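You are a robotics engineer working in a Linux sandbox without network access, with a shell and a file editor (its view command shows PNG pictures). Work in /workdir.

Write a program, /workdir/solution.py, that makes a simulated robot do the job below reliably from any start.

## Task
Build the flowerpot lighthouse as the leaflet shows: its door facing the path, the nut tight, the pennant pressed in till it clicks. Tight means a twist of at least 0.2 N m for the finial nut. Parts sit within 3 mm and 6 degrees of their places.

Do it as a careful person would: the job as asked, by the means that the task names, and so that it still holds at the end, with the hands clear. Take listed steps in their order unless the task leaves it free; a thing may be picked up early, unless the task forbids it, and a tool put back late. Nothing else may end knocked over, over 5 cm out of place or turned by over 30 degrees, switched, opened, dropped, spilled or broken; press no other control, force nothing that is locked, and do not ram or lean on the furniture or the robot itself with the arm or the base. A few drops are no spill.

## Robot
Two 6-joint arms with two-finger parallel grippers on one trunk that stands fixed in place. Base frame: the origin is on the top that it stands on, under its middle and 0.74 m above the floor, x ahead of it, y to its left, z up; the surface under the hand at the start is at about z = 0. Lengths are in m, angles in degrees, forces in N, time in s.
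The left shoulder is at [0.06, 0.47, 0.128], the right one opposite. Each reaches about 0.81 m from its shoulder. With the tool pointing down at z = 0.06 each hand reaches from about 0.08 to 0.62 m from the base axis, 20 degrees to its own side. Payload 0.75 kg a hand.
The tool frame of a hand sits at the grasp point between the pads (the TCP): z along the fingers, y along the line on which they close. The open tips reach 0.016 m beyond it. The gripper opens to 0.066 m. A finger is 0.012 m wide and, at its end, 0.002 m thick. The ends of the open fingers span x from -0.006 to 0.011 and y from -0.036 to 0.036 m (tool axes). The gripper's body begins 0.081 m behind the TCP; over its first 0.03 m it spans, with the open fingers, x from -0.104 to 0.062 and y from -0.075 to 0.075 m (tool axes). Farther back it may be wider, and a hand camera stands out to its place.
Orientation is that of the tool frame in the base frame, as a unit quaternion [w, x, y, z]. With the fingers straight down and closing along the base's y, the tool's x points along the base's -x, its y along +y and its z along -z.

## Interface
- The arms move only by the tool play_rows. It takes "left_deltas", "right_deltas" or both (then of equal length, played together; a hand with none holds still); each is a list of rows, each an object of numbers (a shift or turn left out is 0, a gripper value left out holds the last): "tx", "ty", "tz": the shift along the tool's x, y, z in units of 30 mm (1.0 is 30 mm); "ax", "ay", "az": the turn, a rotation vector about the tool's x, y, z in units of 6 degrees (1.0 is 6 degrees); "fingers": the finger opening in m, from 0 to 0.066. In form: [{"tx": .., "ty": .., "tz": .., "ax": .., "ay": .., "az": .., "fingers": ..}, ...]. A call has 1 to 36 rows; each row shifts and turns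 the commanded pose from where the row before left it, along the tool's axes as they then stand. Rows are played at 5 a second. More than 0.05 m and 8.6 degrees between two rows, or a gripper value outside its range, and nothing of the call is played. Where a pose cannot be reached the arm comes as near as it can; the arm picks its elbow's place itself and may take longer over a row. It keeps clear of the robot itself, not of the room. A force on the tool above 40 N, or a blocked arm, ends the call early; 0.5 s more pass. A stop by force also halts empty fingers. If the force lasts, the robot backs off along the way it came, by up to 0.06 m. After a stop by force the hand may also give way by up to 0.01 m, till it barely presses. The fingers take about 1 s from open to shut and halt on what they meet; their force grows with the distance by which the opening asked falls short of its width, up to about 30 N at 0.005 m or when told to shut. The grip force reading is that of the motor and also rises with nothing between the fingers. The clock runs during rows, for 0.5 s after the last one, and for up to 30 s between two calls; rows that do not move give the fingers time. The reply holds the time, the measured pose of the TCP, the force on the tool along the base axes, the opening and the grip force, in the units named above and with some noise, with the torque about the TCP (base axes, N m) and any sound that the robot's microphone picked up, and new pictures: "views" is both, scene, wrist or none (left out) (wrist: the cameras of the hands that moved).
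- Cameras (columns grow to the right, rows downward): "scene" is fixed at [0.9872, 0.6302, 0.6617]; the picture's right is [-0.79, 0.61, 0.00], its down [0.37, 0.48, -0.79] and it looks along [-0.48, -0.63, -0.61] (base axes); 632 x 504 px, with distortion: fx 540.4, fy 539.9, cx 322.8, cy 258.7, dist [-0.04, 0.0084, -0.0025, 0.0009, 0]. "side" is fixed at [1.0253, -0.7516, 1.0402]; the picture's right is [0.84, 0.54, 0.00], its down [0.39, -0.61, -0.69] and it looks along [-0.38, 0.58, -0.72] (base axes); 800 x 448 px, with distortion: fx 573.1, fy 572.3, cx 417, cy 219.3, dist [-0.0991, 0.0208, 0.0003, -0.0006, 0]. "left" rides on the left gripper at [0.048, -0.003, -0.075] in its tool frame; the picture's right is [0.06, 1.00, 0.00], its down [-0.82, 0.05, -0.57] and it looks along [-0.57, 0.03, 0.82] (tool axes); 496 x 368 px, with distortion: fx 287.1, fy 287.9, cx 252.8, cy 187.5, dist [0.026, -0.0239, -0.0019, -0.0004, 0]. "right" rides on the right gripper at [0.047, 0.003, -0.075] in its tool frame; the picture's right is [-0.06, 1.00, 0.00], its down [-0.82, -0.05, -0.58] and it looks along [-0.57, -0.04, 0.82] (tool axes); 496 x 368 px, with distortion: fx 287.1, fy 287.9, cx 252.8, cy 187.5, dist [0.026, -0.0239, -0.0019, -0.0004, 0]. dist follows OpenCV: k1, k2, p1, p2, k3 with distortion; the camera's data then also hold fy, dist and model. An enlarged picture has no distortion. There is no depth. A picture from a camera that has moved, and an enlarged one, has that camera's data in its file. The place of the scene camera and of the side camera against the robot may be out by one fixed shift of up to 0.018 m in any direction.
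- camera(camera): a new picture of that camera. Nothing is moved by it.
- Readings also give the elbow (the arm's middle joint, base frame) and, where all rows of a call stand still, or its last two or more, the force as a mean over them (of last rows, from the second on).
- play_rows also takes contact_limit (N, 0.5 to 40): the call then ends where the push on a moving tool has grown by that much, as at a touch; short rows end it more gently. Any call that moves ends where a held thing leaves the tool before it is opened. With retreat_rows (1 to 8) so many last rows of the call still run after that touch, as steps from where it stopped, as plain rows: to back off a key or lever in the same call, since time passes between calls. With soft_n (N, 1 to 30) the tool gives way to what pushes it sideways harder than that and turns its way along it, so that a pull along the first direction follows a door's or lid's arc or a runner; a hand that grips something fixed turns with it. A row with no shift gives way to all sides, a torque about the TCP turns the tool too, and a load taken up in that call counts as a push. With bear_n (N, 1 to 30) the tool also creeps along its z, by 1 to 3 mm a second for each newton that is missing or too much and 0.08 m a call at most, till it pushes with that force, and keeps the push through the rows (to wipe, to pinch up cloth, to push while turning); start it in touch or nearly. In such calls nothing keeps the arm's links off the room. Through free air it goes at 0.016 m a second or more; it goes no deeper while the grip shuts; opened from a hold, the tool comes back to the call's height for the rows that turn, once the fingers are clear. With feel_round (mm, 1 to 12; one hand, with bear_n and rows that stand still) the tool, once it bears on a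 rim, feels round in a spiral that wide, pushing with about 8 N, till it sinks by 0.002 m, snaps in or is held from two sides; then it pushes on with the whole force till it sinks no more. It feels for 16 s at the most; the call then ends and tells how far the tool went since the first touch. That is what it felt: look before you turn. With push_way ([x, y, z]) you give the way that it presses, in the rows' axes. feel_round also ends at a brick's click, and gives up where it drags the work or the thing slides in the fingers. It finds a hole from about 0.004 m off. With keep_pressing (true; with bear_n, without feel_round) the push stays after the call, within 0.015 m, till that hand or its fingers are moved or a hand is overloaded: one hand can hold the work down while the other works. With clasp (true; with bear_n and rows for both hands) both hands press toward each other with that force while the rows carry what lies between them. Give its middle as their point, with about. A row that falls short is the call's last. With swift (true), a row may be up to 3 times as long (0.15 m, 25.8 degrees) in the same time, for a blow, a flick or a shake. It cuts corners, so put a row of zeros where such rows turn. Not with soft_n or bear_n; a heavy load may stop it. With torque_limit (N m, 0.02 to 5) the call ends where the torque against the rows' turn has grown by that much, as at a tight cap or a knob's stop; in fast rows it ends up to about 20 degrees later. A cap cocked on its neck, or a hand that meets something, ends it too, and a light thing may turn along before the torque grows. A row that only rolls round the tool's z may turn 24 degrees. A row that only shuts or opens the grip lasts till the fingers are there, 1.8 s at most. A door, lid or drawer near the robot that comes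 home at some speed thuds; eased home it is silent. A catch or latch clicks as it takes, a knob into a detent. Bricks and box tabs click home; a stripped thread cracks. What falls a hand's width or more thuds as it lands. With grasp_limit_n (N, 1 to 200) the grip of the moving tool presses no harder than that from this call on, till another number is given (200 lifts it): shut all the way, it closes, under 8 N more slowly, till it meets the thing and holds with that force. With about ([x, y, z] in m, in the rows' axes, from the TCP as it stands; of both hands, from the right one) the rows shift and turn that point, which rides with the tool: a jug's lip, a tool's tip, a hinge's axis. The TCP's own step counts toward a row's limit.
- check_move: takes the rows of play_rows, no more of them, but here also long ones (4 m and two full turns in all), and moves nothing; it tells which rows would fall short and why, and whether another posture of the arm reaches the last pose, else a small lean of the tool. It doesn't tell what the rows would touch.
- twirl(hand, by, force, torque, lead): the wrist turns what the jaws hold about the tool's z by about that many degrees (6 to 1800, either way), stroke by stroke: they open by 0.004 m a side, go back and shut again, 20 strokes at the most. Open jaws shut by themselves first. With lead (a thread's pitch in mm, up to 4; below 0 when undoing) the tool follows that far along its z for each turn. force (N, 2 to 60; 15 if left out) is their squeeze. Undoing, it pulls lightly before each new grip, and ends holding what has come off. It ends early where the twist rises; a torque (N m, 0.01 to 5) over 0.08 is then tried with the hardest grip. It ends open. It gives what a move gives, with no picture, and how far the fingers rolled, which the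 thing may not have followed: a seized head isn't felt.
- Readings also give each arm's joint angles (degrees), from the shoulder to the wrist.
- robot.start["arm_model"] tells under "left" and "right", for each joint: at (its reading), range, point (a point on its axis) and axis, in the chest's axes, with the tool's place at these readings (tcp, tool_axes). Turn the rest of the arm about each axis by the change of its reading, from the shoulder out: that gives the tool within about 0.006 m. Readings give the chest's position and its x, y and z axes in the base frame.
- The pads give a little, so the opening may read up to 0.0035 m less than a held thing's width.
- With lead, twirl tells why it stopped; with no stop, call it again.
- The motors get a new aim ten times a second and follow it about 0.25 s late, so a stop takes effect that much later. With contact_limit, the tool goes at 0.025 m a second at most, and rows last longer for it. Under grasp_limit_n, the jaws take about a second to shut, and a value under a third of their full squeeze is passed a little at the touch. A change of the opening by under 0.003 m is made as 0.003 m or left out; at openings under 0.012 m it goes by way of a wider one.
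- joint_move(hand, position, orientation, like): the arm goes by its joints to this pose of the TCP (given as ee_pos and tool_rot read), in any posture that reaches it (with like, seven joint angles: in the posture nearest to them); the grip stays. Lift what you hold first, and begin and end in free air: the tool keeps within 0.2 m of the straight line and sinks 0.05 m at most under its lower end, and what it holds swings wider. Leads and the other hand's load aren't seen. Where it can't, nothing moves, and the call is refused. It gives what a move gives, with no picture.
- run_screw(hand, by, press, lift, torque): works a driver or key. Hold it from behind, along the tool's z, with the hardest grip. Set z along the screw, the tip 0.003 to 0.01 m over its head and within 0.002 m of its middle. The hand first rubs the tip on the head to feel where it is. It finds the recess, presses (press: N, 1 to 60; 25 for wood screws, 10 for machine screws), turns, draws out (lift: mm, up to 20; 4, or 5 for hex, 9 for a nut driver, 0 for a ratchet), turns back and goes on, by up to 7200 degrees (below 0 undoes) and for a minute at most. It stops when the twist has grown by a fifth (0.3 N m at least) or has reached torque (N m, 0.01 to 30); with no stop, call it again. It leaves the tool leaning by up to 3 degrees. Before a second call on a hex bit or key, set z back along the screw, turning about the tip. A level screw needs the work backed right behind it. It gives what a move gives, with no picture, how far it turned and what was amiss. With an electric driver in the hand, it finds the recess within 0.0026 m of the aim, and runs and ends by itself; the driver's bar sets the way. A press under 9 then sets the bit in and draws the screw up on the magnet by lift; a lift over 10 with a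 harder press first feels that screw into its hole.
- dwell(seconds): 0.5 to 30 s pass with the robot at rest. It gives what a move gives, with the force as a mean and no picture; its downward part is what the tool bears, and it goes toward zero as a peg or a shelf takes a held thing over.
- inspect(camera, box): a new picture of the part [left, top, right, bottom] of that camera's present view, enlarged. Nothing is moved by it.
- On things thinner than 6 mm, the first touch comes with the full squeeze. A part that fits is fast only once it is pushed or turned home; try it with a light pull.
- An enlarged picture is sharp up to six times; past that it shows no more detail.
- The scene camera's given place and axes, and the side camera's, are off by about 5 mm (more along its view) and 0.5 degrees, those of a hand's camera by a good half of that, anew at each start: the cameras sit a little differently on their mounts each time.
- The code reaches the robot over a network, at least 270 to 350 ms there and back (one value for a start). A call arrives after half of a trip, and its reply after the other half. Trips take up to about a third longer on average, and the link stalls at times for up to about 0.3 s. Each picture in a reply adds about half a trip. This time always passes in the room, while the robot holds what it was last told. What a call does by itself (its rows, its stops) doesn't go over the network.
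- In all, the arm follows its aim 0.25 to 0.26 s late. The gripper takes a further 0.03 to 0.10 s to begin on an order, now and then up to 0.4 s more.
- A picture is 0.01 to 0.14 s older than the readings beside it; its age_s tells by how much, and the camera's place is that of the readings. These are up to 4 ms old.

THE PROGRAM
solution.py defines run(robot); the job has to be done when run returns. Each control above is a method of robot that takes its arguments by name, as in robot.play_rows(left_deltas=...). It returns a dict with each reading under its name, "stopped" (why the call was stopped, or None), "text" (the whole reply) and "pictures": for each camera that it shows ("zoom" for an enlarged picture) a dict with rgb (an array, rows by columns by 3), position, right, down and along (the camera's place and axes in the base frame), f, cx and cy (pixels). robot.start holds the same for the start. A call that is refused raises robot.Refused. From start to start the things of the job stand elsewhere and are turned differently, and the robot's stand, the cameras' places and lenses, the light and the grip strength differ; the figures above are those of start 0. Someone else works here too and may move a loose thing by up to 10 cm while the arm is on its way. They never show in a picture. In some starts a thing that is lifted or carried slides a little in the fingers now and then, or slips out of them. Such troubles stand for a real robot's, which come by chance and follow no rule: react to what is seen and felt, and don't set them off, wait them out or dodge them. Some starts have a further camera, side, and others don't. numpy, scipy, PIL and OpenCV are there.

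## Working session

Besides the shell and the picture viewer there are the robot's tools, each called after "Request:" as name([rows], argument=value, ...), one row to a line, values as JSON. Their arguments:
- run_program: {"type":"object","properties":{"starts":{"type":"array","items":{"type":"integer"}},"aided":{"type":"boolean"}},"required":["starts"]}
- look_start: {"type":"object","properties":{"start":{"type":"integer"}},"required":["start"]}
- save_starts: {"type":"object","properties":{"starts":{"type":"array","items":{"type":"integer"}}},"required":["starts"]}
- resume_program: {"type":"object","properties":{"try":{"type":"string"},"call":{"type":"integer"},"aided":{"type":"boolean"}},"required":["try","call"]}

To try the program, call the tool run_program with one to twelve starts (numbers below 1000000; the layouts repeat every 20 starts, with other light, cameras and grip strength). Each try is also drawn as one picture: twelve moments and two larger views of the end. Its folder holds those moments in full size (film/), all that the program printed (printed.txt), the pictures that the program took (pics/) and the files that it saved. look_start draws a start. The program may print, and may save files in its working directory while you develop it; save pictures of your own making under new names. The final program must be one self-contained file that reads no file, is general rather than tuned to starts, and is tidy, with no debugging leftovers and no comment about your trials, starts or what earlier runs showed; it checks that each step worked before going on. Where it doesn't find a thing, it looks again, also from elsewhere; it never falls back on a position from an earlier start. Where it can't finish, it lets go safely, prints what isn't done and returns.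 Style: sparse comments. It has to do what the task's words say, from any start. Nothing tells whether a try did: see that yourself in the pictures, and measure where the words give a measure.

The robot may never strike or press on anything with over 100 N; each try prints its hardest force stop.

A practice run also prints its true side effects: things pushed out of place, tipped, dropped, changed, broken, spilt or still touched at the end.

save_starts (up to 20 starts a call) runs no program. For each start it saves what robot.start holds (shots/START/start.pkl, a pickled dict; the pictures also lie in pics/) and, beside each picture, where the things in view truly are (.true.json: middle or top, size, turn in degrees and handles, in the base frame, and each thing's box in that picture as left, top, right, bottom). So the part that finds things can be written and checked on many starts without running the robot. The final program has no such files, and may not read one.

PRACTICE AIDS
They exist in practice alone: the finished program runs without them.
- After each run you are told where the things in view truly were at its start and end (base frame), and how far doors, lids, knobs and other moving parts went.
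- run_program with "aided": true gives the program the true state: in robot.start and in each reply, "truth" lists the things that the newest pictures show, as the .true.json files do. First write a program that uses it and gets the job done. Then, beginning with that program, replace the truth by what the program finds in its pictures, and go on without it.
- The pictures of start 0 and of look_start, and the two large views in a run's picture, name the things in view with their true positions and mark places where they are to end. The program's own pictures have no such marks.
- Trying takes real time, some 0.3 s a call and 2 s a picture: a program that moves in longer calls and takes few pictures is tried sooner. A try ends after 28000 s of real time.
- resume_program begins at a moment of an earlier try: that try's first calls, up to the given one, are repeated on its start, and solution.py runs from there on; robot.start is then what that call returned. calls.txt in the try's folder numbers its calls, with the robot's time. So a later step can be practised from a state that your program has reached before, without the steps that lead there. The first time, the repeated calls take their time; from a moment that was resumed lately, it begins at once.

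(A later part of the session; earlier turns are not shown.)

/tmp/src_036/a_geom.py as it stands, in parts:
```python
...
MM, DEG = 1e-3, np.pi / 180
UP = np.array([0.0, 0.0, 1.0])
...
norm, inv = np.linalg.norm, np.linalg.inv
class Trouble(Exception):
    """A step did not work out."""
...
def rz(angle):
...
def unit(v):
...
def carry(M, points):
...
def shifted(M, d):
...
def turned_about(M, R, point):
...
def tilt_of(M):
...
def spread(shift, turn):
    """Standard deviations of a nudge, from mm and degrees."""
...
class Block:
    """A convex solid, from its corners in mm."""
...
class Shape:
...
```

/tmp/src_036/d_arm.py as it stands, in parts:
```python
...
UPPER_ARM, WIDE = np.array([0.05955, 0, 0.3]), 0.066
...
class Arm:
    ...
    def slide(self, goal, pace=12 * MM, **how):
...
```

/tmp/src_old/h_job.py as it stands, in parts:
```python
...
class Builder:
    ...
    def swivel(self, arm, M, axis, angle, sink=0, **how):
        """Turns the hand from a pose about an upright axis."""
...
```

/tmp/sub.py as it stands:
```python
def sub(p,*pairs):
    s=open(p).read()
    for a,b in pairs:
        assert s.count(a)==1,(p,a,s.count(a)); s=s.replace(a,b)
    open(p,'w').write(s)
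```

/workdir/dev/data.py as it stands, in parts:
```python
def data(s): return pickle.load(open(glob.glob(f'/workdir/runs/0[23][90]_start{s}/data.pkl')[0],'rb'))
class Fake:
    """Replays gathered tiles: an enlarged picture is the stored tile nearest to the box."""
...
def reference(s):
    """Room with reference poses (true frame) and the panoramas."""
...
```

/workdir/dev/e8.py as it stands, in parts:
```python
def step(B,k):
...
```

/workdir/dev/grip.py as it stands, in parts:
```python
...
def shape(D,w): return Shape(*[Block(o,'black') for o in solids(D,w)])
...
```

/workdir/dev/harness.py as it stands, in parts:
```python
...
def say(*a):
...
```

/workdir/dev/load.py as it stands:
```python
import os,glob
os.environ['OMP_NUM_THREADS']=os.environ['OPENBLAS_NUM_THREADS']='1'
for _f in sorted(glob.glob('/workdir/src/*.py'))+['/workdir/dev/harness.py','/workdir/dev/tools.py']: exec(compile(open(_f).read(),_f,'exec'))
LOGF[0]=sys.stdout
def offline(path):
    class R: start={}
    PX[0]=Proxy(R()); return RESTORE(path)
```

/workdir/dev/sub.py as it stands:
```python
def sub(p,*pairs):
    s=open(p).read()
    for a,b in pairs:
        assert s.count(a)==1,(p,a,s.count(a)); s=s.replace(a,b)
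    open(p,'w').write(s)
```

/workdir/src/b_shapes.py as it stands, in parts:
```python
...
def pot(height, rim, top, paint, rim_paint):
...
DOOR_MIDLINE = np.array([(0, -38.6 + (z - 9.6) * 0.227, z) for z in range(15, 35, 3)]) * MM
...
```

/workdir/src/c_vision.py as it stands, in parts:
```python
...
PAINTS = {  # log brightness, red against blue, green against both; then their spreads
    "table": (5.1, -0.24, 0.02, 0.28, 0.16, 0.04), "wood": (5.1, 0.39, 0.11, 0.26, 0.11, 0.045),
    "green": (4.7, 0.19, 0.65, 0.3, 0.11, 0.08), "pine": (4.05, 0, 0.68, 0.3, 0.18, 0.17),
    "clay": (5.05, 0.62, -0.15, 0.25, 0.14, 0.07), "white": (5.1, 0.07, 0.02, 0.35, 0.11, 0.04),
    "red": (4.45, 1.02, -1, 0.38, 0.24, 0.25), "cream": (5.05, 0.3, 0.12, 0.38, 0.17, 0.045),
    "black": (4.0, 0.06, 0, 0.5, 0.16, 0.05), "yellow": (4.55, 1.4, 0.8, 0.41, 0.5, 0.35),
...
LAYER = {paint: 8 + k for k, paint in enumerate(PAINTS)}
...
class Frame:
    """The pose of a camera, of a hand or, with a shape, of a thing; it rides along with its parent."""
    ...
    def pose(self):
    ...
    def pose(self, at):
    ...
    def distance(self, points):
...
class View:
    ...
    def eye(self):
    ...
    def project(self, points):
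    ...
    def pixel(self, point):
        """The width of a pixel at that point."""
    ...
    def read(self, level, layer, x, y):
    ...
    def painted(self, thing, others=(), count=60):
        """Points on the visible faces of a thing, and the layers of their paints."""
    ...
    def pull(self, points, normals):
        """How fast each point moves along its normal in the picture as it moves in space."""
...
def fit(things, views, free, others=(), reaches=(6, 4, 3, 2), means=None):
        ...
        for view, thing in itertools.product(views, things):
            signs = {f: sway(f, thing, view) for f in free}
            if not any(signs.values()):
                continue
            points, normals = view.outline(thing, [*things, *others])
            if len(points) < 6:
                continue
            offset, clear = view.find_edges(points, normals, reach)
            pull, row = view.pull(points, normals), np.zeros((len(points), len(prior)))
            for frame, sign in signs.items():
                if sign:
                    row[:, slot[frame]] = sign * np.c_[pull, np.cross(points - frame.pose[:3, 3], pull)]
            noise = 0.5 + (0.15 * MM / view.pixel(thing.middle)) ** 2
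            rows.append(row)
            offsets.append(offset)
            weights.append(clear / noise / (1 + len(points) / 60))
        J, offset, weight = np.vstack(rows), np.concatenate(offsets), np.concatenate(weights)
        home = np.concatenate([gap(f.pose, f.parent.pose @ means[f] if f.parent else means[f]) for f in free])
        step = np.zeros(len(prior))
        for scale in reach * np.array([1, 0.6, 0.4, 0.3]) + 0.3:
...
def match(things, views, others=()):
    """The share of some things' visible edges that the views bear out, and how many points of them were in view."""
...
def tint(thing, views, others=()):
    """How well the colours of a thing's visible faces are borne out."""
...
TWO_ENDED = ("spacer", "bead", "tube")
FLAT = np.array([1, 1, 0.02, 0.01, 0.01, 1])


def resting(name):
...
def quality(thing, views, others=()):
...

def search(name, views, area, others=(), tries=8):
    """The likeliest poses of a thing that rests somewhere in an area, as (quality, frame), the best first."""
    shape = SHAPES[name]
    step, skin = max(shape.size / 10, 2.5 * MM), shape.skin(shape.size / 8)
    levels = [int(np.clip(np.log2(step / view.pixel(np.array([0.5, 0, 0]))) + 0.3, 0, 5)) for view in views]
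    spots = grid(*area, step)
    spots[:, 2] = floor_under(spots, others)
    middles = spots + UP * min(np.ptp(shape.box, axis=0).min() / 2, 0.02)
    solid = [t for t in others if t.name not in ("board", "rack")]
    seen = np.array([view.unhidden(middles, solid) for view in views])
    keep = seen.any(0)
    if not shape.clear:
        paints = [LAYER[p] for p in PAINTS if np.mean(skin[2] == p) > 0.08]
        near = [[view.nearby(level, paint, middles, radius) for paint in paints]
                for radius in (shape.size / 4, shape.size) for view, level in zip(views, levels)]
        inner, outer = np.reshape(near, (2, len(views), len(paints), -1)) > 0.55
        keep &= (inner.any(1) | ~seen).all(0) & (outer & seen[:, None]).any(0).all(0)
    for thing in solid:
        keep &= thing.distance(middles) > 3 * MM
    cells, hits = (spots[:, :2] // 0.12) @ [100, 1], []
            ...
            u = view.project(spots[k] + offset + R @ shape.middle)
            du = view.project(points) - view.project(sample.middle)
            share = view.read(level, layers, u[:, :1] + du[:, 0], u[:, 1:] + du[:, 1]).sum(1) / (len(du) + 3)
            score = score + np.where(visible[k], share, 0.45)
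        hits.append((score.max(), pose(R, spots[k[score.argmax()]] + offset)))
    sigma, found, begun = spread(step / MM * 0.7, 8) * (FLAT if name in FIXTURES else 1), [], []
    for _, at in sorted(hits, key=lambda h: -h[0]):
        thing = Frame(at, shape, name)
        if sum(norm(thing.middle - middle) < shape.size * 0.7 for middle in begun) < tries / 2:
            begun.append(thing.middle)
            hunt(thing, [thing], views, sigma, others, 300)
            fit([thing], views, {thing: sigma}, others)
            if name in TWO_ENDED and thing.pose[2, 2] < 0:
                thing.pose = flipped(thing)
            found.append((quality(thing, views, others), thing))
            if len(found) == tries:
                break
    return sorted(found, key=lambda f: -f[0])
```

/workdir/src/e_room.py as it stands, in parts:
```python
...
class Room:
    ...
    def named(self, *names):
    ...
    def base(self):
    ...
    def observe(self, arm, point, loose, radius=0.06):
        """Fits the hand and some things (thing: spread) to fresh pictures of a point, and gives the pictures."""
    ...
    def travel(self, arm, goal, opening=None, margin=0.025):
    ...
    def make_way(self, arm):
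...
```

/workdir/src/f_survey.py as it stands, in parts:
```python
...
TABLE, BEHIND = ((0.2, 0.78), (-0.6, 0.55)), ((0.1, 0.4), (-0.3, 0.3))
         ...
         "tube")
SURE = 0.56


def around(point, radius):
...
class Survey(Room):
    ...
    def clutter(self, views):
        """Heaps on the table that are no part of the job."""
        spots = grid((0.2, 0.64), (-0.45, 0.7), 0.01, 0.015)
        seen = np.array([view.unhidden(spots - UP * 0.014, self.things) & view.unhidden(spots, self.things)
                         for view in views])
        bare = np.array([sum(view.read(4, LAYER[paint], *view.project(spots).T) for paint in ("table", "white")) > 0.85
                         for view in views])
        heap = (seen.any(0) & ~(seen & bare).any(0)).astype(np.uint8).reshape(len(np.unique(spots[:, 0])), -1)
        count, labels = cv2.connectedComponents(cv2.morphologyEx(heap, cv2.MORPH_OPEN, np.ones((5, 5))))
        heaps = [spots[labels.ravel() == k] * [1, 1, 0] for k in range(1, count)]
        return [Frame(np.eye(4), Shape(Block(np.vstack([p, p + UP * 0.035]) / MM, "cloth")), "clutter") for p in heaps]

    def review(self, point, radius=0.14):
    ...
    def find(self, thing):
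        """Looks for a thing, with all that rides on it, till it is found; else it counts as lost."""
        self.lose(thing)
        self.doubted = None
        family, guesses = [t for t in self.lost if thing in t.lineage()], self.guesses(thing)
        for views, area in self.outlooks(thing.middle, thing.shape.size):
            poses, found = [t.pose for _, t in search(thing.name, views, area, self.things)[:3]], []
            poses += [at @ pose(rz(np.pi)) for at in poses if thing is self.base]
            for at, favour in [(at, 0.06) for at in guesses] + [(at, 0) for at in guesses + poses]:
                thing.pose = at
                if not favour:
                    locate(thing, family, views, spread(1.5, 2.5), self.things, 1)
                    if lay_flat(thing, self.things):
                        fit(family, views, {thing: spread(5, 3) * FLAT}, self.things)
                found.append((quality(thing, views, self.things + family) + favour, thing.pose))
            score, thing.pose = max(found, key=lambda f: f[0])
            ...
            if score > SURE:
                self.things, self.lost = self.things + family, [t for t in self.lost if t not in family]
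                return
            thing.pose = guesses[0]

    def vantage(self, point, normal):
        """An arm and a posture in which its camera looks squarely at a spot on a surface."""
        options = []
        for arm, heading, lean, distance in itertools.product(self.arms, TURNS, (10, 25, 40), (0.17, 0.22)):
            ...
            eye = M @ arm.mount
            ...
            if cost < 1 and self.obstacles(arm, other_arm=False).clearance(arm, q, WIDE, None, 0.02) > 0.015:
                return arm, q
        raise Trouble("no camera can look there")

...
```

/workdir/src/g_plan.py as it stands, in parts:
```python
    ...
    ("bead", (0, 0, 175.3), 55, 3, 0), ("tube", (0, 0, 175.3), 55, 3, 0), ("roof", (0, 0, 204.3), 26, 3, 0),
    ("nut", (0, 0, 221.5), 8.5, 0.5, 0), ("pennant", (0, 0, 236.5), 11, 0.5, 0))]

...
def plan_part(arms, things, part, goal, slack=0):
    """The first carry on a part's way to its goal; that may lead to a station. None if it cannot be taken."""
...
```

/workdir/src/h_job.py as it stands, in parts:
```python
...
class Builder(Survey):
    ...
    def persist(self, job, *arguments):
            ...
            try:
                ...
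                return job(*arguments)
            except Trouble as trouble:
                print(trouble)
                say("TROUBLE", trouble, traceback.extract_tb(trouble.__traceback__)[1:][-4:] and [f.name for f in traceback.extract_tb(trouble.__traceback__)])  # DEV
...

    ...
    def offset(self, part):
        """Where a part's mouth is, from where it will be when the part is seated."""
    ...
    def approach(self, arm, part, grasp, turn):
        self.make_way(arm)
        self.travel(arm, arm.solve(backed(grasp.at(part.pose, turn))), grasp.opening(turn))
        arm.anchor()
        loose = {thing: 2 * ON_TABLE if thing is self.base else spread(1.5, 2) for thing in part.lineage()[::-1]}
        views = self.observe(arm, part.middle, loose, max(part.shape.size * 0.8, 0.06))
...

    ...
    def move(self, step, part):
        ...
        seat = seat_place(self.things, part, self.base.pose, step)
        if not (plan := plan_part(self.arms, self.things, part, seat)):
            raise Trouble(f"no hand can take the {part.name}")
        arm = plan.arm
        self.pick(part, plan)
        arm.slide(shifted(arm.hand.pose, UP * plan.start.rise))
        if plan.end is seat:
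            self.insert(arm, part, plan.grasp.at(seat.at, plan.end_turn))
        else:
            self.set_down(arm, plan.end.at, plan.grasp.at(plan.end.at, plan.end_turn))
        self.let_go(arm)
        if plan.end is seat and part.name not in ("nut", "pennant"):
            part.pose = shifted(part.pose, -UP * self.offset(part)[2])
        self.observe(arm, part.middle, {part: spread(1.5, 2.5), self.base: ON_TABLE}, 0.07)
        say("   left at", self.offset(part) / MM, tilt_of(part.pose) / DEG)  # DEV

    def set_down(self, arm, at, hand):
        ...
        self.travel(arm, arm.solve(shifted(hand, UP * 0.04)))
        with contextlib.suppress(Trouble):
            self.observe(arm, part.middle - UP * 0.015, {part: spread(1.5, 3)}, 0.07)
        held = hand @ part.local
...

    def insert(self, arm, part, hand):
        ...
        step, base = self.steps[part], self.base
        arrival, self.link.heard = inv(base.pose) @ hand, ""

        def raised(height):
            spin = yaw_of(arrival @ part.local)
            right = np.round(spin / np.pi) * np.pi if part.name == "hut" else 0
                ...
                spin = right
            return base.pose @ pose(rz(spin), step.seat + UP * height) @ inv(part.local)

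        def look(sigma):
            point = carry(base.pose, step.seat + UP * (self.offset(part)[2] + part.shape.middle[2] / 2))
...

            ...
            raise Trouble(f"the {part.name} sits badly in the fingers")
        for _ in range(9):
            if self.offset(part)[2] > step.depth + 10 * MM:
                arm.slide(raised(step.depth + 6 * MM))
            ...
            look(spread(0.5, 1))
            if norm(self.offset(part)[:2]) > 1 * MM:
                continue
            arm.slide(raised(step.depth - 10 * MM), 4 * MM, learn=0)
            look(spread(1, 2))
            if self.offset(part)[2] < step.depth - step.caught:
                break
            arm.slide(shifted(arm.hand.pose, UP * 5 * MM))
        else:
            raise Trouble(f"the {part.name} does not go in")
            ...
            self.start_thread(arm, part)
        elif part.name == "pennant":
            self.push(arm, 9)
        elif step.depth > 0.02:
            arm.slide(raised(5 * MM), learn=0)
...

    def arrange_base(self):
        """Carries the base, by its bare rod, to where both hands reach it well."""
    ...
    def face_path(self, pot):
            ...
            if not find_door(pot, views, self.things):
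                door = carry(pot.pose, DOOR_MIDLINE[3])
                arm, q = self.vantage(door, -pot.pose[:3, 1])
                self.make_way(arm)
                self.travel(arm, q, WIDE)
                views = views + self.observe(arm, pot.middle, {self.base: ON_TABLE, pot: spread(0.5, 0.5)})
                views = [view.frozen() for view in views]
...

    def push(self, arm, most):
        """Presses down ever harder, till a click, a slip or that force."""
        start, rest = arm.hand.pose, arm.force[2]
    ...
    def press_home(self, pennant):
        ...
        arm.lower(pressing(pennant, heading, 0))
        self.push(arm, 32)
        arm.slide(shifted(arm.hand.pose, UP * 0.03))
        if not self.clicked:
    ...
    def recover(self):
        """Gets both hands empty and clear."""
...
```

View /tmp/m.png

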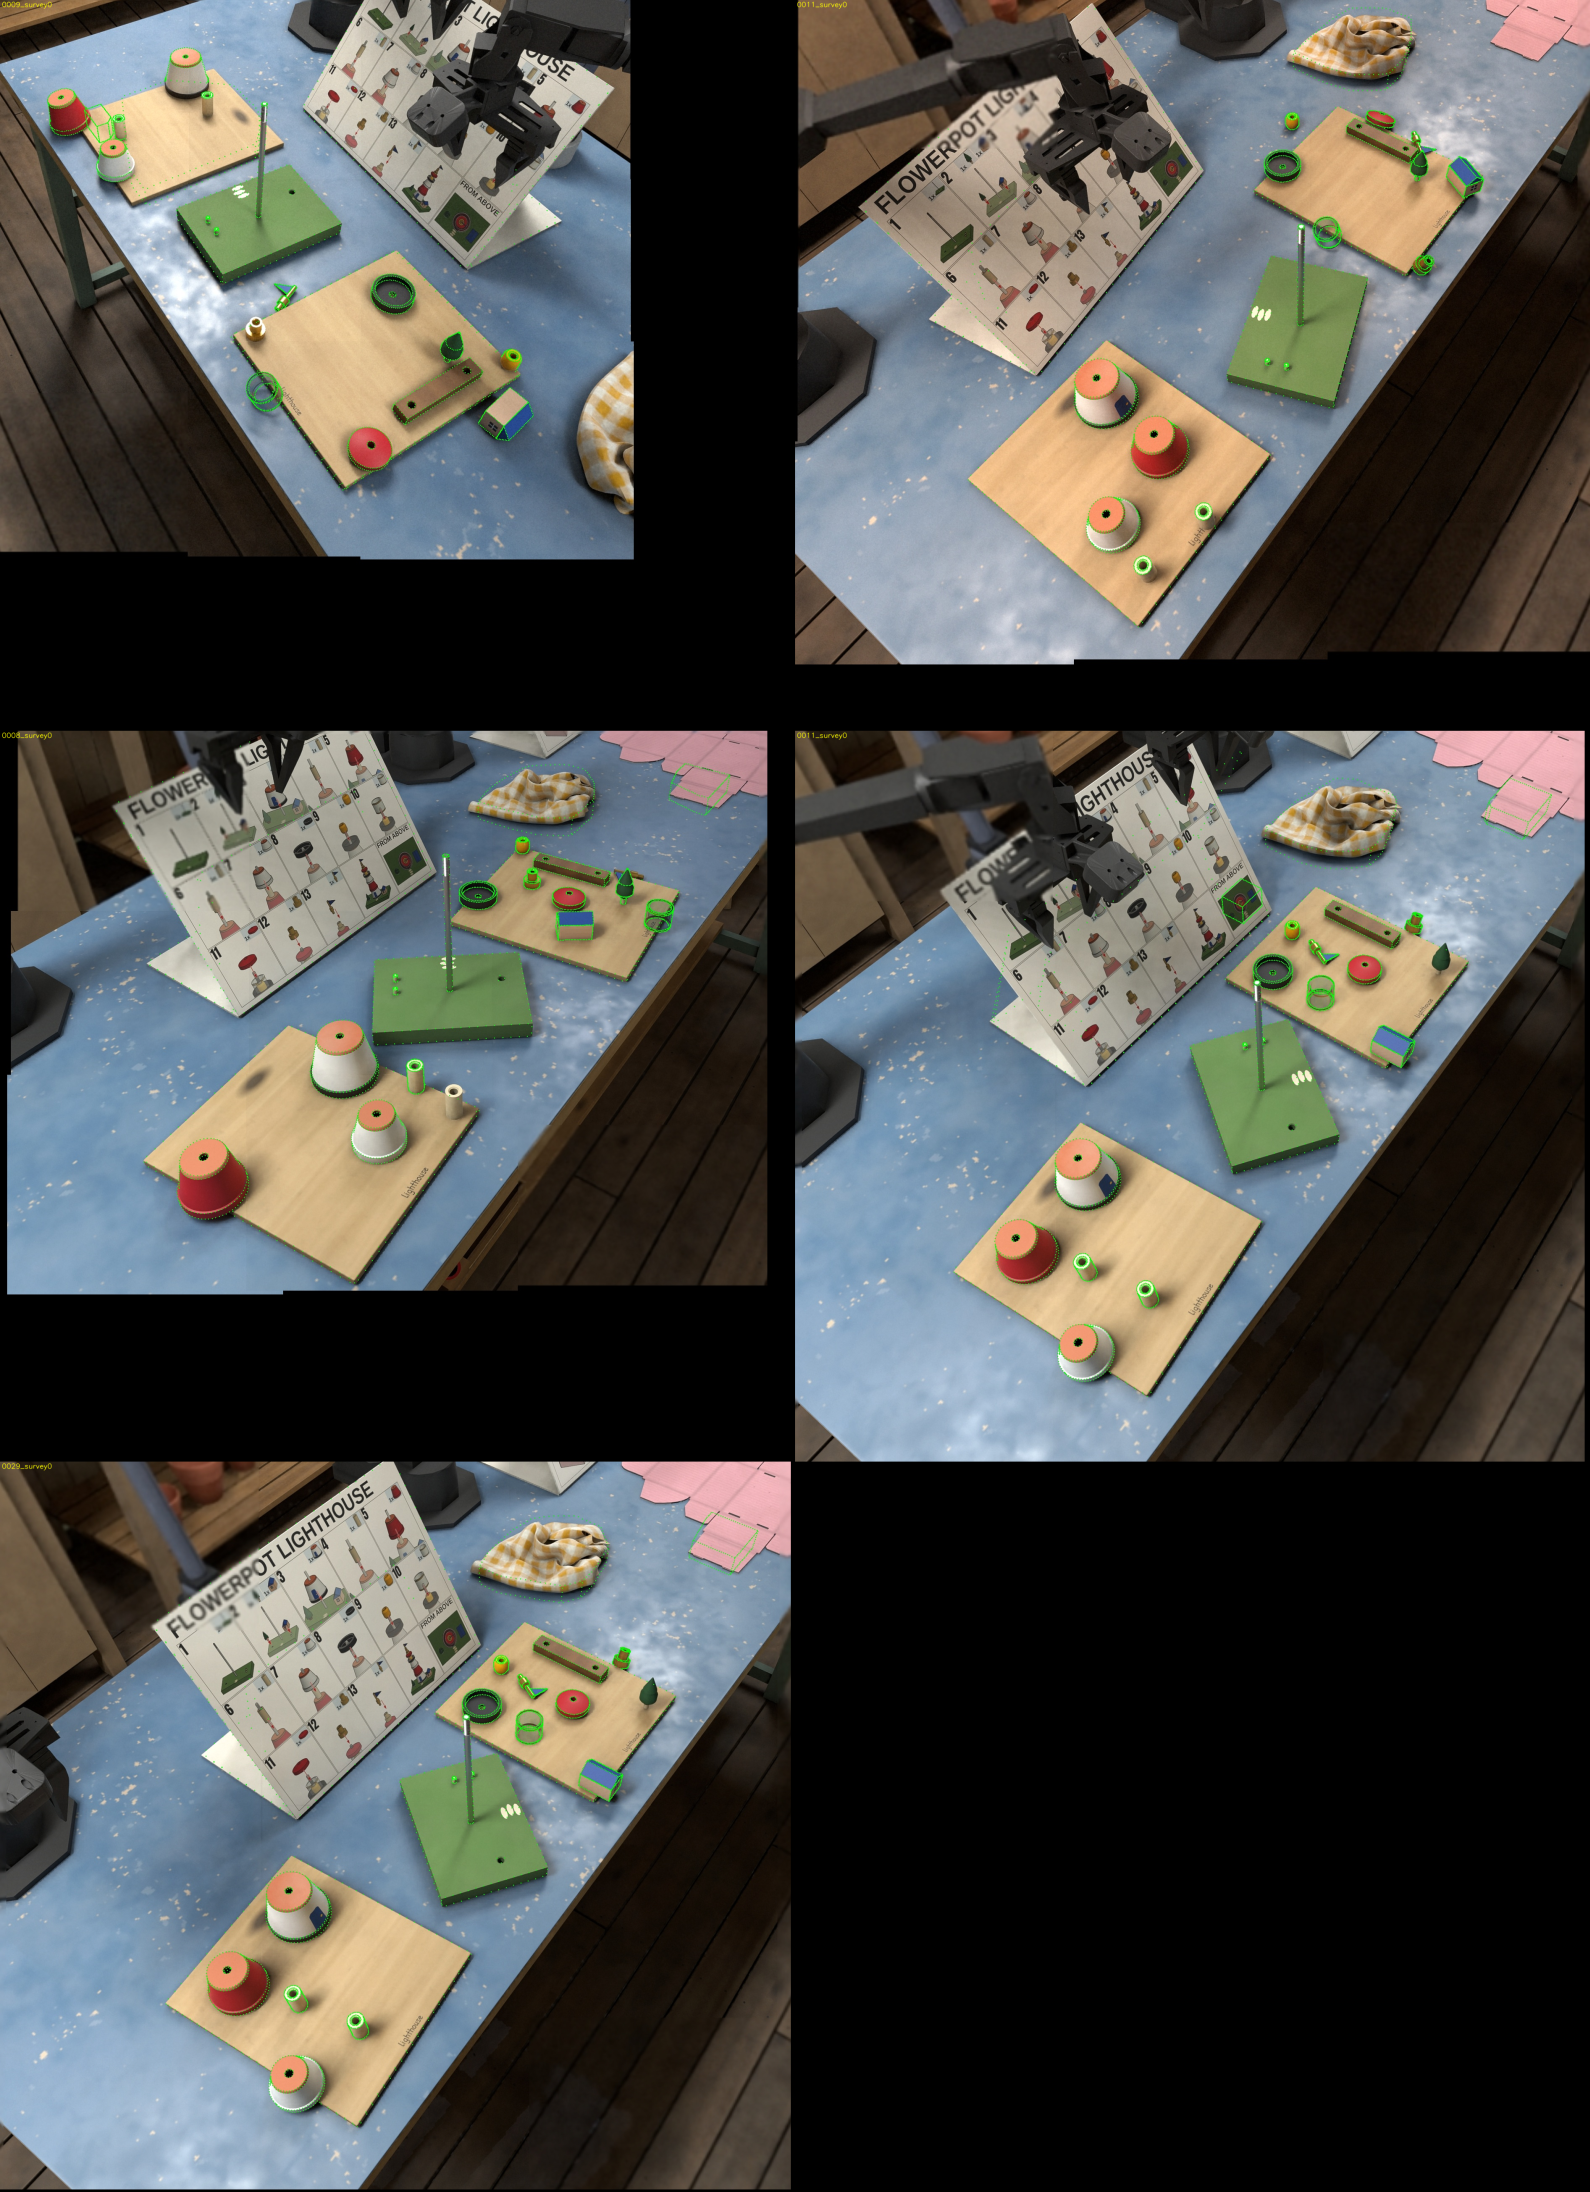

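```bash
cd /workdir && cat dev/replay.py dev/tsurvey.py | cut -c1-260; grep -h "search tree\|search spacer" runs/039_start119/log.txt runs/039_start112/log.txt | head; grep -h " find " runs/039_start119/log.txt runs/039_start112/log.txt | cut -c1-150 | head
```

```text
exec(open('/workdir/dev/load.py').read())
from PIL import Image
def replay(run,ck):
    """Restores a checkpoint and serves the run's later pictures in order."""
    B=offline(glob.glob(f'/workdir/runs/{run}/ck_{ck:04d}*')[0]); calls=[l.split()[-1] for l in open(f'/workdir/runs/{run}/calls.txt') if l[0].isdigit()]
    pics=sorted([f for f in glob.glob(f'/workdir/runs/{run}/pics/*.png') if not os.path.basename(f).startswith('000')],key=lambda f:int(os.path.basename(f).split('_')[0]))
    n=sum(c in('inspect','camera') for c in calls[:ck]); it=iter(pics[n:])
    def pic(**k):
        f=next(it); d=json.load(open(f[:-3]+'json')); d['rgb']=np.array(Image.open(f).convert('RGB')); return {'pictures':{f.split('_')[-1][:-4]:d},'text':''}
    PX[0].r.inspect=PX[0].r.camera=pic; PX[0].r.Refused=RuntimeError
    os.makedirs('/tmp/rep',exist_ok=True); os.chdir('/tmp/rep'); return B
exec(open('/workdir/dev/load.py').read()); exec(open('/workdir/dev/data.py').read())
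verbose='-v' in sys.argv
if not verbose: say=lambda *a:None
def LOG(room,tag,arm,views,things,score,d): TXT.append('%s%.2f'%(tag[0],score)); say(tag,score,d/spread(1,1))
def errors(room,D):
    T=true_things(all_truth(D)); b=[r for r in T if r.name=='base'][0]; M=b.pose@inv(room.base.pose); txt=''
    for t in room.things:
        c=[(norm(carry(M,t.middle)-r.middle)/MM,abs(min(tilt_of(t.pose)/DEG,180-tilt_of(t.pose)/DEG)-min(r.t['tilt'],180-r.t['tilt']))) for r in T if r.name==t.name and t.name in PARTS]
        d,a=min(c,default=(0,0))
        if d>2 or a>5: txt+=' %s[%.0fmm %.0fd]'%(t.name,d,a)
    return txt
for s in [int(a) for a in sys.argv[1:] if a!='-v']:
    D=data(s); robot=Fake(D); room=Survey(robot); t0=time.process_time(); TXT=[]; queue={a.name:[w for w in D['wrist'] if w['arm']==a.name] for a in room.arms}; now={}
    def put(arm,w):
        now[arm.name]=w; k=room.arms.index(arm); arm.q,arm.opening=w['q'][k],w['opening'][k]; arm.arrange(arm.q,arm.opening)
    def travel(arm,q,*a):
        arm.chain=Chain(arm.sign,arm.errors); Q=queue[arm.name]
        while Q[0]['opening'][room.arms.index(arm)]<0.05: Q.pop(0)
        put(arm,Q.pop(0))
    def grip(arm,op):
        if op<WIDE and queue[arm.name][0]['opening'][room.arms.index(arm)]<0.05: put(arm,queue[arm.name].pop(0))
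    room.travel=travel; room.park=lambda a:None; Arm.grip=grip; cam=robot.camera
    robot.camera=lambda camera:{'pictures':{camera:now[camera]['picture']}} if camera in now else cam(camera)
    def SURVEYED(room,views):
        TXT.append(errors(room,D)+' |')
        if len(views)<3: cv2.imwrite(f'/tmp/sv{s}.png',np.hstack([cv2.resize(o:=overlay(v,room.things),(int(o.shape[1]*900/o.shape[0]),900),interpolation=cv2.INTER_AREA) for v in views]))
    try: room.survey()
    except Exception as e: print(traceback.format_exc()[-300:])
    res=[np.abs([gap(a.chain.tool(q)@a.camera.local,seen)/spread(1,1) for q,seen,_ in a.sightings]).max(0) for a in room.arms]
    print(s,'%.0fs'%(time.process_time()-t0),*TXT,'lost',[t.name for t in room.lost],'clutter',[(t.shape.box[:,:2]*100).round().ravel().tolist() for t in room.named('clutter')],'res',[(round(r[:3].max(),1),round(r[3:].max(),2)) for r in res],flush=True)
    pickle.dump(dict(cams={n:c.pose for n,c in room.cameras.items()},things=[(t.name,t.pose if t.name!='clutter' else t.shape.solids[0].corners) for t in room.things],errors=[a.errors for a in room.arms]),open(f'/workdir/ref/found{s}.pkl','wb'))
[11 0s]    search tree [0.48, 0.48, 0.45, 0.45, 0.45, 0.44, 0.41, 0.38]
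[11 0s]    search spacer [0.73, 0.72, 0.72, 0.68, 0.67, 0.61, 0.58, 0.51]
[11 0s]    search spacer [0.68, 0.67, 0.66, 0.53, 0.5, 0.49, 0.49, 0.43]
[29 57s]    search tree [0.45, 0.41, 0.39, 0.35, 0.35, 0.35, 0.34, 0.19]
[29 57s]    search spacer [0.71, 0.71, 0.71, 0.69, 0.67, 0.58, 0.48, 0.42]
[29 57s]    search spacer [0.69, 0.67, 0.57, 0.5, 0.5, 0.46, 0.44, 0.43]
[8 0s]    search tree [0.78, 0.78, 0.77, 0.62, 0.51, 0.45, 0.44, 0.4]
[8 0s]    search spacer [0.8, 0.8, 0.8, 0.79, 0.79, 0.6, 0.55, 0.54]
[8 0s]    search spacer [0.8, 0.8, 0.79, 0.6, 0.6, 0.57, 0.55, 0.36]
[44 114s]    search spacer [0.55, 0.52, 0.51, 0.49, 0.41, 0.39, 0.39, 0.35]
[65 162s]    find tree 0.44 [773.8 403.5  13.9] 70 was [773.8 403.5  13.9] [(array([664., 241.,  40.]), 80.0, 0)]
[66 162s]    find tree 0.47 [773.8 403.5  13.9] 70 was [773.8 403.5  13.9] [(array([664., 241.,  40.]), 80.0, 0)]
[77 162s]    find tree 0.47 [773.8 403.5  13.9] 70 was [773.8 403.5  13.9] [(array([664., 241.,  40.]), 80.0, 0)]
[79 194s]    find tree 0.47 [773.8 403.5  13.9] 70 was [773.8 403.5  13.9] [(array([664., 241.,  40.]), 80.0, 0)]
[81 203s]    find tree 0.43 [777.9 379.   35.6] 30 was [773.8 403.5  13.9] [(array([664., 241.,  40.]), 80.0, 0)]
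[83 212s]    find tree 0.44 [773.8 403.5  13.9] 70 was [773.8 403.5  13.9] [(array([664., 241.,  40.]), 80.0, 0)]
[86 225s]    find tree 0.74 [664.4 240.1  38.7] 0 was [773.8 403.5  13.9] [(array([664., 241.,  40.]), 80.0, 0)]
[265 594s]    find spacer 0.33 [ 578.8 -256.5   17.2] 87 was [ 593.1 -245.8   26.9] [(array([447., -33., 105.]), -49.0, 0), (array([ 655., -256.,   28
[266 594s]    find spacer 0.79 [ 651.7 -252.2   26.7] 0 was [ 593.1 -245.8   26.9] [(array([447., -33., 105.]), -49.0, 0), (array([ 655., -256.,   28.
[721 1642s]    find pennant 0.06 [361.3 433.6  11.1] 107 was [361.3 433.6  11.1] [(array([608., 296.,   8.]), -64.0, 79)]
```

```bash
cd /workdir && cp -r src /tmp/src_before && cat > /tmp/p.py <<'EOF'
exec(open('/workdir/dev/sub.py').read())
sub('src/c_vision.py',
('''            pull, row = view.pull(points, normals), np.zeros((len(points), len(prior)))
''','''            pull, row = view.pull(points, normals), np.zeros((len(points), len(prior)))
            if norm(ray := thing.middle - view.eye) > max(10 * thing.shape.size, 0.5):
                pull -= np.outer(pull @ unit(ray), unit(ray))  # the size of a far thing says little of its distance
'''),
('''    solid = [t for t in others if t.name not in ("board", "rack")]
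''','''    solid = [t for t in others if t.name not in ("board", "rack", "clutter")]
'''),
('''    keep = seen.any(0)
    if not shape.clear:''','''    keep = seen.any(0) & ((spots[:, 2] == 0) | (name not in ("base", "board", "leaflet")))
    if not shape.clear:'''),
('''def search(name, views, area, others=(), tries=8):''','''def search(name, views, area, others=()):'''),
('''for middle in begun) < tries / 2:''','''for middle in begun) < 4:'''),
('''            if len(found) == tries:
''','''            if len(found) >= (8 if max(f[0] for f in found) > SURE + 0.06 else 20):
'''),
('''FLAT = np.array([1, 1, 0.02, 0.01, 0.01, 1])
''','''FLAT = np.array([1, 1, 0.02, 0.01, 0.01, 1])
SURE = 0.56
'''))
sub('src/f_survey.py',
('''         "tube")
SURE = 0.56
''','''         "tube")
'''),
('''        bare = np.array([sum(view.read(4, LAYER[paint], *view.project(spots).T) for paint in ("table", "white")) > 0.85
                         for view in views])
''','''        bare = np.array([sum(view.read(4, LAYER[paint], *view.project(spots).T) for paint in ("table", "white", "blue"))
                         for view in views]) > 0.85
'''),
('''        heaps = [spots[labels.ravel() == k] * [1, 1, 0] for k in range(1, count)]
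        return [Frame(np.eye(4), Shape(Block(np.vstack([p, p + UP * 0.035]) / MM, "cloth")), "clutter") for p in heaps]
''','''        heaps = [spots[labels.ravel() == k] * [1, 1, 0] / MM for k in range(1, count)]
        return [Frame(np.eye(4), Shape(Block([*p, *p + 35 * UP], "cloth"), clear=True), "clutter") for p in heaps]
'''),
('''                self.things, self.lost = self.things + family, [t for t in self.lost if t not in family]
                return
''','''                mistaken = [t for t in self.named("clutter") if t.distance(thing.middle * [[1, 1, 0.5]])[0] < 0]
                self.things = [t for t in self.things if t not in mistaken] + family
                self.lost = [t for t in self.lost if t not in family]
                return
'''),
('''    def vantage(self, point, normal):
        """An arm and a posture in which its camera looks squarely at a spot on a surface."""
''','''    def peer(self, point, normal):
        """Brings a hand's camera to look squarely at a spot on a surface; gives that arm."""
'''),
('''                return arm, q
        raise Trouble("no camera can look there")''','''                self.make_way(arm)
                self.travel(arm, q, WIDE)
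                return arm
        raise Trouble("no camera can look there")'''))
sub('src/g_plan.py',
('''("pennant", (0, 0, 236.5), 11, 0.5, 0))]''','''("pennant", (0, 0, 236.5), 11, 6, 0))]'''))
sub('src/h_job.py',
('''            except Trouble as trouble:
''','''            except (Trouble, ValueError) as trouble:
'''),
('''        with contextlib.suppress(Trouble):
            builder.recover()''','''        with contextlib.suppress(Trouble, ValueError):
            builder.recover()'''),
('''                door = carry(pot.pose, DOOR_MIDLINE[3])
                arm, q = self.vantage(door, -pot.pose[:3, 1])
                self.make_way(arm)
                self.travel(arm, q, WIDE)
''','''                arm = self.peer(carry(pot.pose, DOOR_MIDLINE[3]), -pot.pose[:3, 1])
'''),
('''        if not (plan := plan_part(self.arms, self.things, part, seat)):
            raise Trouble(f"no hand can take the {part.name}")
''','''        if not (plan := plan_part(self.arms, self.things, part, seat)):
            self.observe(self.peer(part.middle, UP), part.middle, {part: spread(4, 6)})
            raise Trouble(f"no hand can take the {part.name}")
'''),
('''        if plan.end is seat and part.name not in ("nut", "pennant"):
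            part.pose = shifted(part.pose, -UP * self.offset(part)[2])
''','''        if plan.end is seat:
            sinks = part.name not in ("nut", "pennant")
            part.pose = shifted(part.pose, -self.base.pose[:3, :3] @ (self.offset(part) * [1, 1, sinks]))
'''),
('''        arrival, self.link.heard = inv(base.pose) @ hand, ""
''','''        arrival, self.link.heard = inv(base.pose) @ hand, ""
        sightline = unit(carry(inv(base.pose), self.cameras["scene"].middle) * [1, 1, 0])
        aims = [sightline * k * 2.2 * MM for k in (0, 0, 1, -1, 0, 2, -2, 1, -1, 0, 0)]
'''),
('''step.seat + UP * height) @ inv(part.local)

        def look''','''step.seat + aims[0] + UP * height) @ inv(part.local)

        def look'''),
('''        for _ in range(9):
            if self.offset(part)[2] > step.depth + 10 * MM:''','''        for _ in range(len(aims)):
            if self.offset(part)[2] > step.depth + 10 * MM:'''),
('''            if norm(self.offset(part)[:2]) > 1 * MM:
                continue
            arm.slide(raised(step.depth - 10 * MM), 4 * MM, learn=0)
''','''            if norm((self.offset(part) - aims[0])[:2]) > 1 * MM:
                continue
            arm.slide(raised(step.depth - 10 * MM), 4 * MM, learn=0)
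            if part.name == "pennant":
                self.wriggle(arm, raised(MM))
'''),
('''            arm.slide(shifted(arm.hand.pose, UP * 5 * MM))
        else:''','''            arm.slide(shifted(arm.hand.pose, UP * (step.depth + 5 * MM - self.offset(part)[2])))
            aims.pop(0)
        else:'''),
('''        elif part.name == "pennant":
            self.push(arm, 9)
''',''),
('''    def arrange_base(self):''','''    def wriggle(self, arm, M):
        """Twists what is held to and fro, without force, till it slides on into its socket."""
        axis, reached = arm.held.pose[:3, 3], 0
        for angle in np.array([8, -8, 8, -8, 0]) * DEG:
            angle *= self.offset(arm.held)[2] > 4 * MM
            if angle != reached:
                arm.swivel(turned_about(M, rz(reached), axis), axis, angle - reached, learn=0)
            reached = angle
            say("   wriggle", angle / DEG, self.offset(arm.held) / MM, arm.force)  # DEV
            if not angle:
                return

    def arrange_base(self):'''),
('''    def push(self, arm, most):
        """Presses down ever harder, till a click, a slip or that force."""''','''    def push(self, arm, most=32):
        """Presses down ever harder, till a click, a slip or that force."""'''),
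('''        self.push(arm, 32)
''','''        self.push(arm)
'''))
EOF
python3 /tmp/p.py && ./build.sh dev/full.py && cat dev/data.py | cut -c1-240 && ls ref | head -50 | tr '\n' ' '
```

```text
2419 solution.py
def data(s): return pickle.load(open(glob.glob(f'/workdir/runs/0[23][90]_start{s}/data.pkl')[0],'rb'))
class Fake:
    """Replays gathered tiles: an enlarged picture is the stored tile nearest to the box."""
    def __init__(s,D): s.D=D; s.start=D['start']
    def camera(s,camera): return {'pictures':{camera:s.start['pictures'][camera]}}
    def inspect(s,camera,box):
        L=s.start['pictures'][camera]; u=(np.reshape(box,(2,2)).mean(0)-(L['cx'],L['cy']))/L['f']; u=u/(1+L['dist'][0]*u@u)
        size=np.array(L['rgb'].shape[1::-1])
        return {'pictures':{'zoom':min((p for p,_ in s.D['tiles'][camera]),key=lambda p:norm((size/2-(p['cx'],p['cy']))/p['f']-u))}}
def all_truth(D):
    return list(D['start']['truth'])+[t for n in D['tiles'] for _,tr in D['tiles'][n] for t in tr or []]
def reference(s):
    """Room with reference poses (true frame) and the panoramas."""
    D=data(s); room=Room(Fake(D)); R=pickle.load(open(f'/workdir/ref/{s}.pkl','rb'))
    for n,M in R['cams'].items(): room.cameras[n].pose=M
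    room.things=[Frame(M,SHAPES[n],n) for n,M in R['things']]
    return D,room,[room.panorama(n) for n in room.cameras]
0.pkl 1.pkl 10.pkl 11.pkl 12.pkl 13.pkl 14.pkl 15.pkl 16.pkl 17.pkl 18.pkl 19.pkl 2.pkl 3.pkl 4.pkl 5.pkl 6.pkl 7.pkl 8.pkl 9.pkl colours.pkl found0.pkl found1.pkl found10.pkl found11.pkl found12.pkl found13.pkl found14.pkl found15.pkl found16.pkl found17.pkl found18.pkl found19.pkl found2.pkl found3.pkl found4.pkl found5.pkl found6.pkl found7.pkl found8.pkl found9.pkl 
```

```bash
cd /workdir && cat > /tmp/p.py <<'EOF'
exec(open('/workdir/dev/sub.py').read())
sub('src/h_job.py',
('''UP * (step.depth + 5 * MM - self.offset(part)[2])))''','''UP * (5 * MM + np.clip(step.depth - self.offset(part)[2], 0, 0.01))))'''))
sub('dev/tsurvey.py',
('''if a!='-v']:
    D=data(s); robot=Fake(D)''','''if a[0]!='-']:
    D=data(s); robot=Fake(D)
    if '-1' in sys.argv: robot.start['pictures'].pop('side')
    robot=robot'''),
('''    pickle.dump(dict(cams''','''    if '-w' in sys.argv: pickle.dump(dict(cams'''))
EOF
python3 /tmp/p.py; (python3 dev/tsurvey.py -1 0 1 2 3 4 5 6 7 8 9 > /tmp/a.txt 2>&1 & python3 dev/tsurvey.py -1 10 11 12 13 14 15 16 17 18 19 > /tmp/b.txt 2>&1; wait); cat /tmp/a.txt /tmp/b.txt | sed 's/[lf]0\.[0-9]* //g; s/\.0//g' | cut -c1-330
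```

```text
0 75s  roof[2mm 0d] bead[2mm 0d] pennant[2mm 0d] |  | lost ['tree'] clutter [] res [(1.4, 0.48), (0.9, 0.19)]
~^^^^^
  File "/workdir/src/f_survey.py", line 171, in learn
    self.travel(arm, q, WIDE, 04)
    ~~~~~~~~~~~^^^^^^^^^^^^^^^^^^^^
  File "/workdir/dev/tsurvey.py", line 20, in travel
    while Q[0]['opening'][room.arms.index(arm)]<05: Q.pop(0)
          ~^^^
IndexError: list index out of range

Traceback (most recent call last):
  File "/workdir/dev/tsurvey.py", line 31, in <module>
    res=[np.abs([gap(a.chain.tool(q)@a.camera.local,seen)/spread(1,1) for q,seen,_ in a.sightings]).max(0) for a in room.arms]
         ~~~~~~~~~~~~~~~~~~~~~~~~~~~~~~~~~~~~~~~~~~~~~~~~~~~~~~~~~~~~~~~~~~~~~~~~~~~~~~~~~~~~~~~~~~~~~~^^^
ValueError: zero-size array to reduction operation maximum which has no identity
10 94s  roof[2mm 0d] tree[2mm 0d] pennant[4mm 0d] spacer[3mm 0d] spacer[6mm 0d] |  large[2mm 0d] tree[2mm 0d] | lost [] clutter [[24, 7, 30, 13]] res [(1.1, 0.17), (0.6, 0.25)]
11 62s  roof[17mm 0d] hut[2mm 1d] nut[710mm 44d] tube[4mm 70d] |  pennant[1mm 7d] nut[707mm 44d] | lost [] clutter [[24, 35, 40, 54], [49, 60, 59, 69]] res [(0.8, 09), (1.1, 0.15)]
12 58s  medium[3mm 0d] saucer[3mm 0d] roof[3mm 0d] hut[3mm 0d] tree[4mm 0d] bead[4mm 0d] nut[3mm 0d] pennant[9mm 0d] spacer[4mm 0d] tube[3mm 0d] |  medium[3mm 0d] saucer[2mm 0d] roof[3mm 0d] hut[3mm 0d] tree[4mm 0d] nut[3mm 0d] tube[3mm 0d] bead[4mm 0d] pennant[4mm 1d] | lost [] clutter [[30, 40, 36, 49], [38, 44, 45, 55]] res [
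13 58s  large[9mm 0d] medium[3mm 0d] saucer[3mm 0d] hut[4mm 0d] tree[4mm 0d] bead[5mm 0d] nut[223mm 70d] pennant[6mm 1d] spacer[3mm 0d] tube[3mm 0d] |  medium[3mm 0d] small[2mm 0d] saucer[2mm 0d] tree[3mm 0d] tube[2mm 0d] large[3mm 0d] hut[3mm 0d] bead[4mm 0d] nut[223mm 70d] pennant[3mm 1d] spacer[5mm 0d] | lost [] clutter [[25,
14 50s  medium[2mm 0d] small[6mm 0d] saucer[2mm 0d] hut[3mm 0d] tree[3mm 0d] nut[2mm 0d] pennant[3mm 0d] spacer[2mm 0d] spacer[3mm 0d] tube[3mm 0d] |  saucer[2mm 0d] hut[3mm 0d] tree[3mm 0d] nut[2mm 0d] spacer[2mm 0d] tube[3mm 0d] small[2mm 0d] | lost [] clutter [] res [(1.5, 0.26), (0.3, 07)]
15 48s  large[2mm 0d] medium[8mm 0d] hut[3mm 1d] tree[2mm 0d] bead[11mm 0d] pennant[4mm 0d] tube[5mm 0d] |  large[3mm 0d] hut[2mm 1d] spacer[2mm 0d] medium[3mm 0d] bead[2mm 0d] spacer[2mm 0d] | lost [] clutter [[29, 40, 36, 45]] res [(1.1, 0.39), (1.4, 0.18)]
16 45s  small[10mm 1d] roof[3mm 0d] pennant[4mm 1d] spacer[2mm 0d] |  | lost [] clutter [[23, 44, 38, 64]] res [(2, 0.46), (1.1, 0.16)]
17 38s  large[5mm 0d] medium[2mm 0d] small[2mm 0d] saucer[2mm 0d] roof[3mm 0d] hut[3mm 0d] tree[3mm 0d] bead[3mm 0d] nut[3mm 0d] pennant[2mm 1d] spacer[3mm 0d] spacer[2mm 0d] tube[3mm 0d] |  medium[2mm 0d] hut[3mm 0d] tree[3mm 0d] nut[3mm 0d] spacer[3mm 0d] tube[2mm 0d] saucer[3mm 0d] bead[3mm 0d] | lost [] clutter [[23, 49, 39,
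18 47s  large[2mm 0d] medium[3mm 0d] small[3mm 0d] saucer[3mm 0d] roof[2mm 0d] bead[4mm 0d] nut[12mm 10d] pennant[5mm 2d] spacer[4mm 0d] spacer[2mm 0d] tube[3mm 1d] |  large[3mm 0d] medium[4mm 0d] small[3mm 0d] saucer[4mm 0d] spacer[4mm 0d] bead[4mm 0d] pennant[4mm 0d] spacer[3mm 0d] tube[4mm 1d] | lost ['tree'] clutter [[23, 44
19 44s  small[14mm 0d] bead[2mm 0d] nut[4mm 1d] pennant[3mm 1d] spacer[2mm 0d] |  nut[2mm 0d] spacer[2mm 0d] small[2mm 0d] | lost ['tree'] clutter [] res [(1.1, 0.34), (0.5, 0.3)]
```

```bash
cd /workdir && cat > /tmp/t.py <<'EOF'
exec(open('/workdir/dev/load.py').read()); exec(open('/workdir/dev/data.py').read())
ims=[]
for s,name in ((0,'tree'),(18,'tree'),(19,'tree'),(11,'nut'),(13,'nut')):
    D,room,views=reference(s); v=views[0]; t=room.named(name)[0]; others=[x for x in room.things if x is not t]
    print(s,name,t.middle/MM,tilt_of(t.pose)/DEG,'q',round(quality(t,[v],others),2),np.round(match([t],[v],others),2).tolist(),round(tint(t,[v],others),2),'pix',v.pixel(t.middle)/MM)
    for area in (around(t.middle,0.05),TABLE):
        print('   ',[(round(q,2),round(norm(f.middle-t.middle)/MM)) for q,f in search(name,[v],area,others)])
    u=v.project(t.middle).astype(int); ims.append(cv2.resize(v.rgb[max(u[1]-70,0):u[1]+70,max(u[0]-70,0):u[0]+70,::-1],(300,300)))
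    p,l=v.painted(t,others); x,y=v.project(p).astype(int).T
    for L in set(l):
        r,g,b=np.log(v.rgb[y[l==L],x[l==L]].T+10.); print('    ',list(PAINTS)[L-8],sum(l==L),np.round([np.median((r+g+b)/3),np.median(r-b),np.median(2*g-r-b)],2).tolist(),round(v.read(0,l[l==L],x[l==L],y[l==L]).mean(),2))
cv2.imwrite('/tmp/m.png',np.hstack(ims))
EOF
python3 /tmp/t.py
```

```text
0 tree [559.01 320.49  39.39] 5.007511627820979e-05 q 0.75 [0.73, 102.0] 0.93 pix 0.4549898459858534
    [(0.76, 16), (0.74, 18), (0.47, 31), (0.47, 31), (0.31, 62), (0.28, 41), (0.26, 51), (0.24, 63)]
    [(0.48, 467), (0.46, 465), (0.41, 471), (0.4, 591), (0.39, 484), (0.38, 465), (0.38, 588), (0.37, 945), (0.37, 332), (0.36, 530), (0.36, 541), (0.35, 559), (0.34, 626), (0.34, 503), (0.34, 602), (0.33, 904), (0.33, 964), (0.33, 531), (0.32, 955), (0.25, 583)]
     pine 53 [4.04, -0.16, 0.83] 0.93
     cream 6 [4.76, 0.35, 0.17] 0.84
18 tree [638.15 349.68  39.42] 6.1031380727153565e-05 q 0.79 [0.78, 117.0] 0.95 pix 0.7036756727650241
    []
    [(0.47, 92), (0.45, 98), (0.44, 93), (0.44, 93), (0.42, 112), (0.4, 80), (0.39, 105), (0.39, 82), (0.38, 82), (0.37, 88), (0.37, 81), (0.37, 85), (0.36, 111), (0.33, 81), (0.3, 188), (0.27, 176), (0.21, 274), (0.2, 273), (0.18, 276), (0.16, 266)]
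     pine 47 [4.25, -0.1, 0.85] 0.96
     brown 2 [3.71, 0.52, 0.21] 0.15
     cream 3 [5.19, 0.28, 0.13] 0.98
19 tree [664.06 241.48  39.39] 1.3687032762131918e-05 q 0.68 [0.64, 72.0] 0.95 pix 0.4775681320231178
    [(0.2, 34), (0.14, 58), (0.14, 63), (0.12, 62), (0.12, 63), (0.11, 36), (0.09, 54), (0.09, 53), (0.09, 53), (0.08, 62), (0.08, 47), (0.08, 53), (0.08, 47), (0.07, 52), (0.07, 35), (0.07, 35), (0.07, 50), (0.06, 38), (0.06, 45), (0.05, 56)]
    [(0.51, 354), (0.49, 332), (0.47, 333), (0.46, 362), (0.45, 361), (0.43, 314), (0.41, 321), (0.41, 325), (0.4, 531), (0.4, 361), (0.39, 360), (0.38, 360), (0.38, 355), (0.38, 359), (0.37, 560), (0.37, 351), (0.35, 533), (0.35, 322), (0.34, 352), (0.32, 529)]
     pine 51 [4.07, -0.1, 0.85] 0.93
11 nut [431.46 304.23  15.69] 27.111611180387484 q 0.65 [0.61, 111.0] 0.84 pix 0.7205166555605782
    [(0.67, 13), (0.65, 1), (0.64, 2), (0.64, 3), (0.46, 17), (0.45, 22), (0.42, 11), (0.39, 17)]
    [(0.71, 636), (0.69, 533), (0.69, 308), (0.69, 711), (0.68, 748), (0.64, 2), (0.58, 684), (0.58, 737)]
     brass 42 [4.53, 0.9, 0.34] 0.83
13 nut [563.09 217.34  21.56] 6.097163388881822e-06 q 0.59 [0.74, 182.0] 0.46 pix 0.538771103710738
    [(0.58, 7), (0.57, 10), (0.57, 10), (0.56, 1), (0.34, 57), (0.33, 57), (0.32, 59), (0.32, 57)]
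    [(0.68, 254), (0.66, 239), (0.65, 193), (0.62, 178), (0.57, 11), (0.56, 5), (0.56, 7), (0.55, 5)]
     brass 49 [4.7, 1.01, 0.49] 0.46
```

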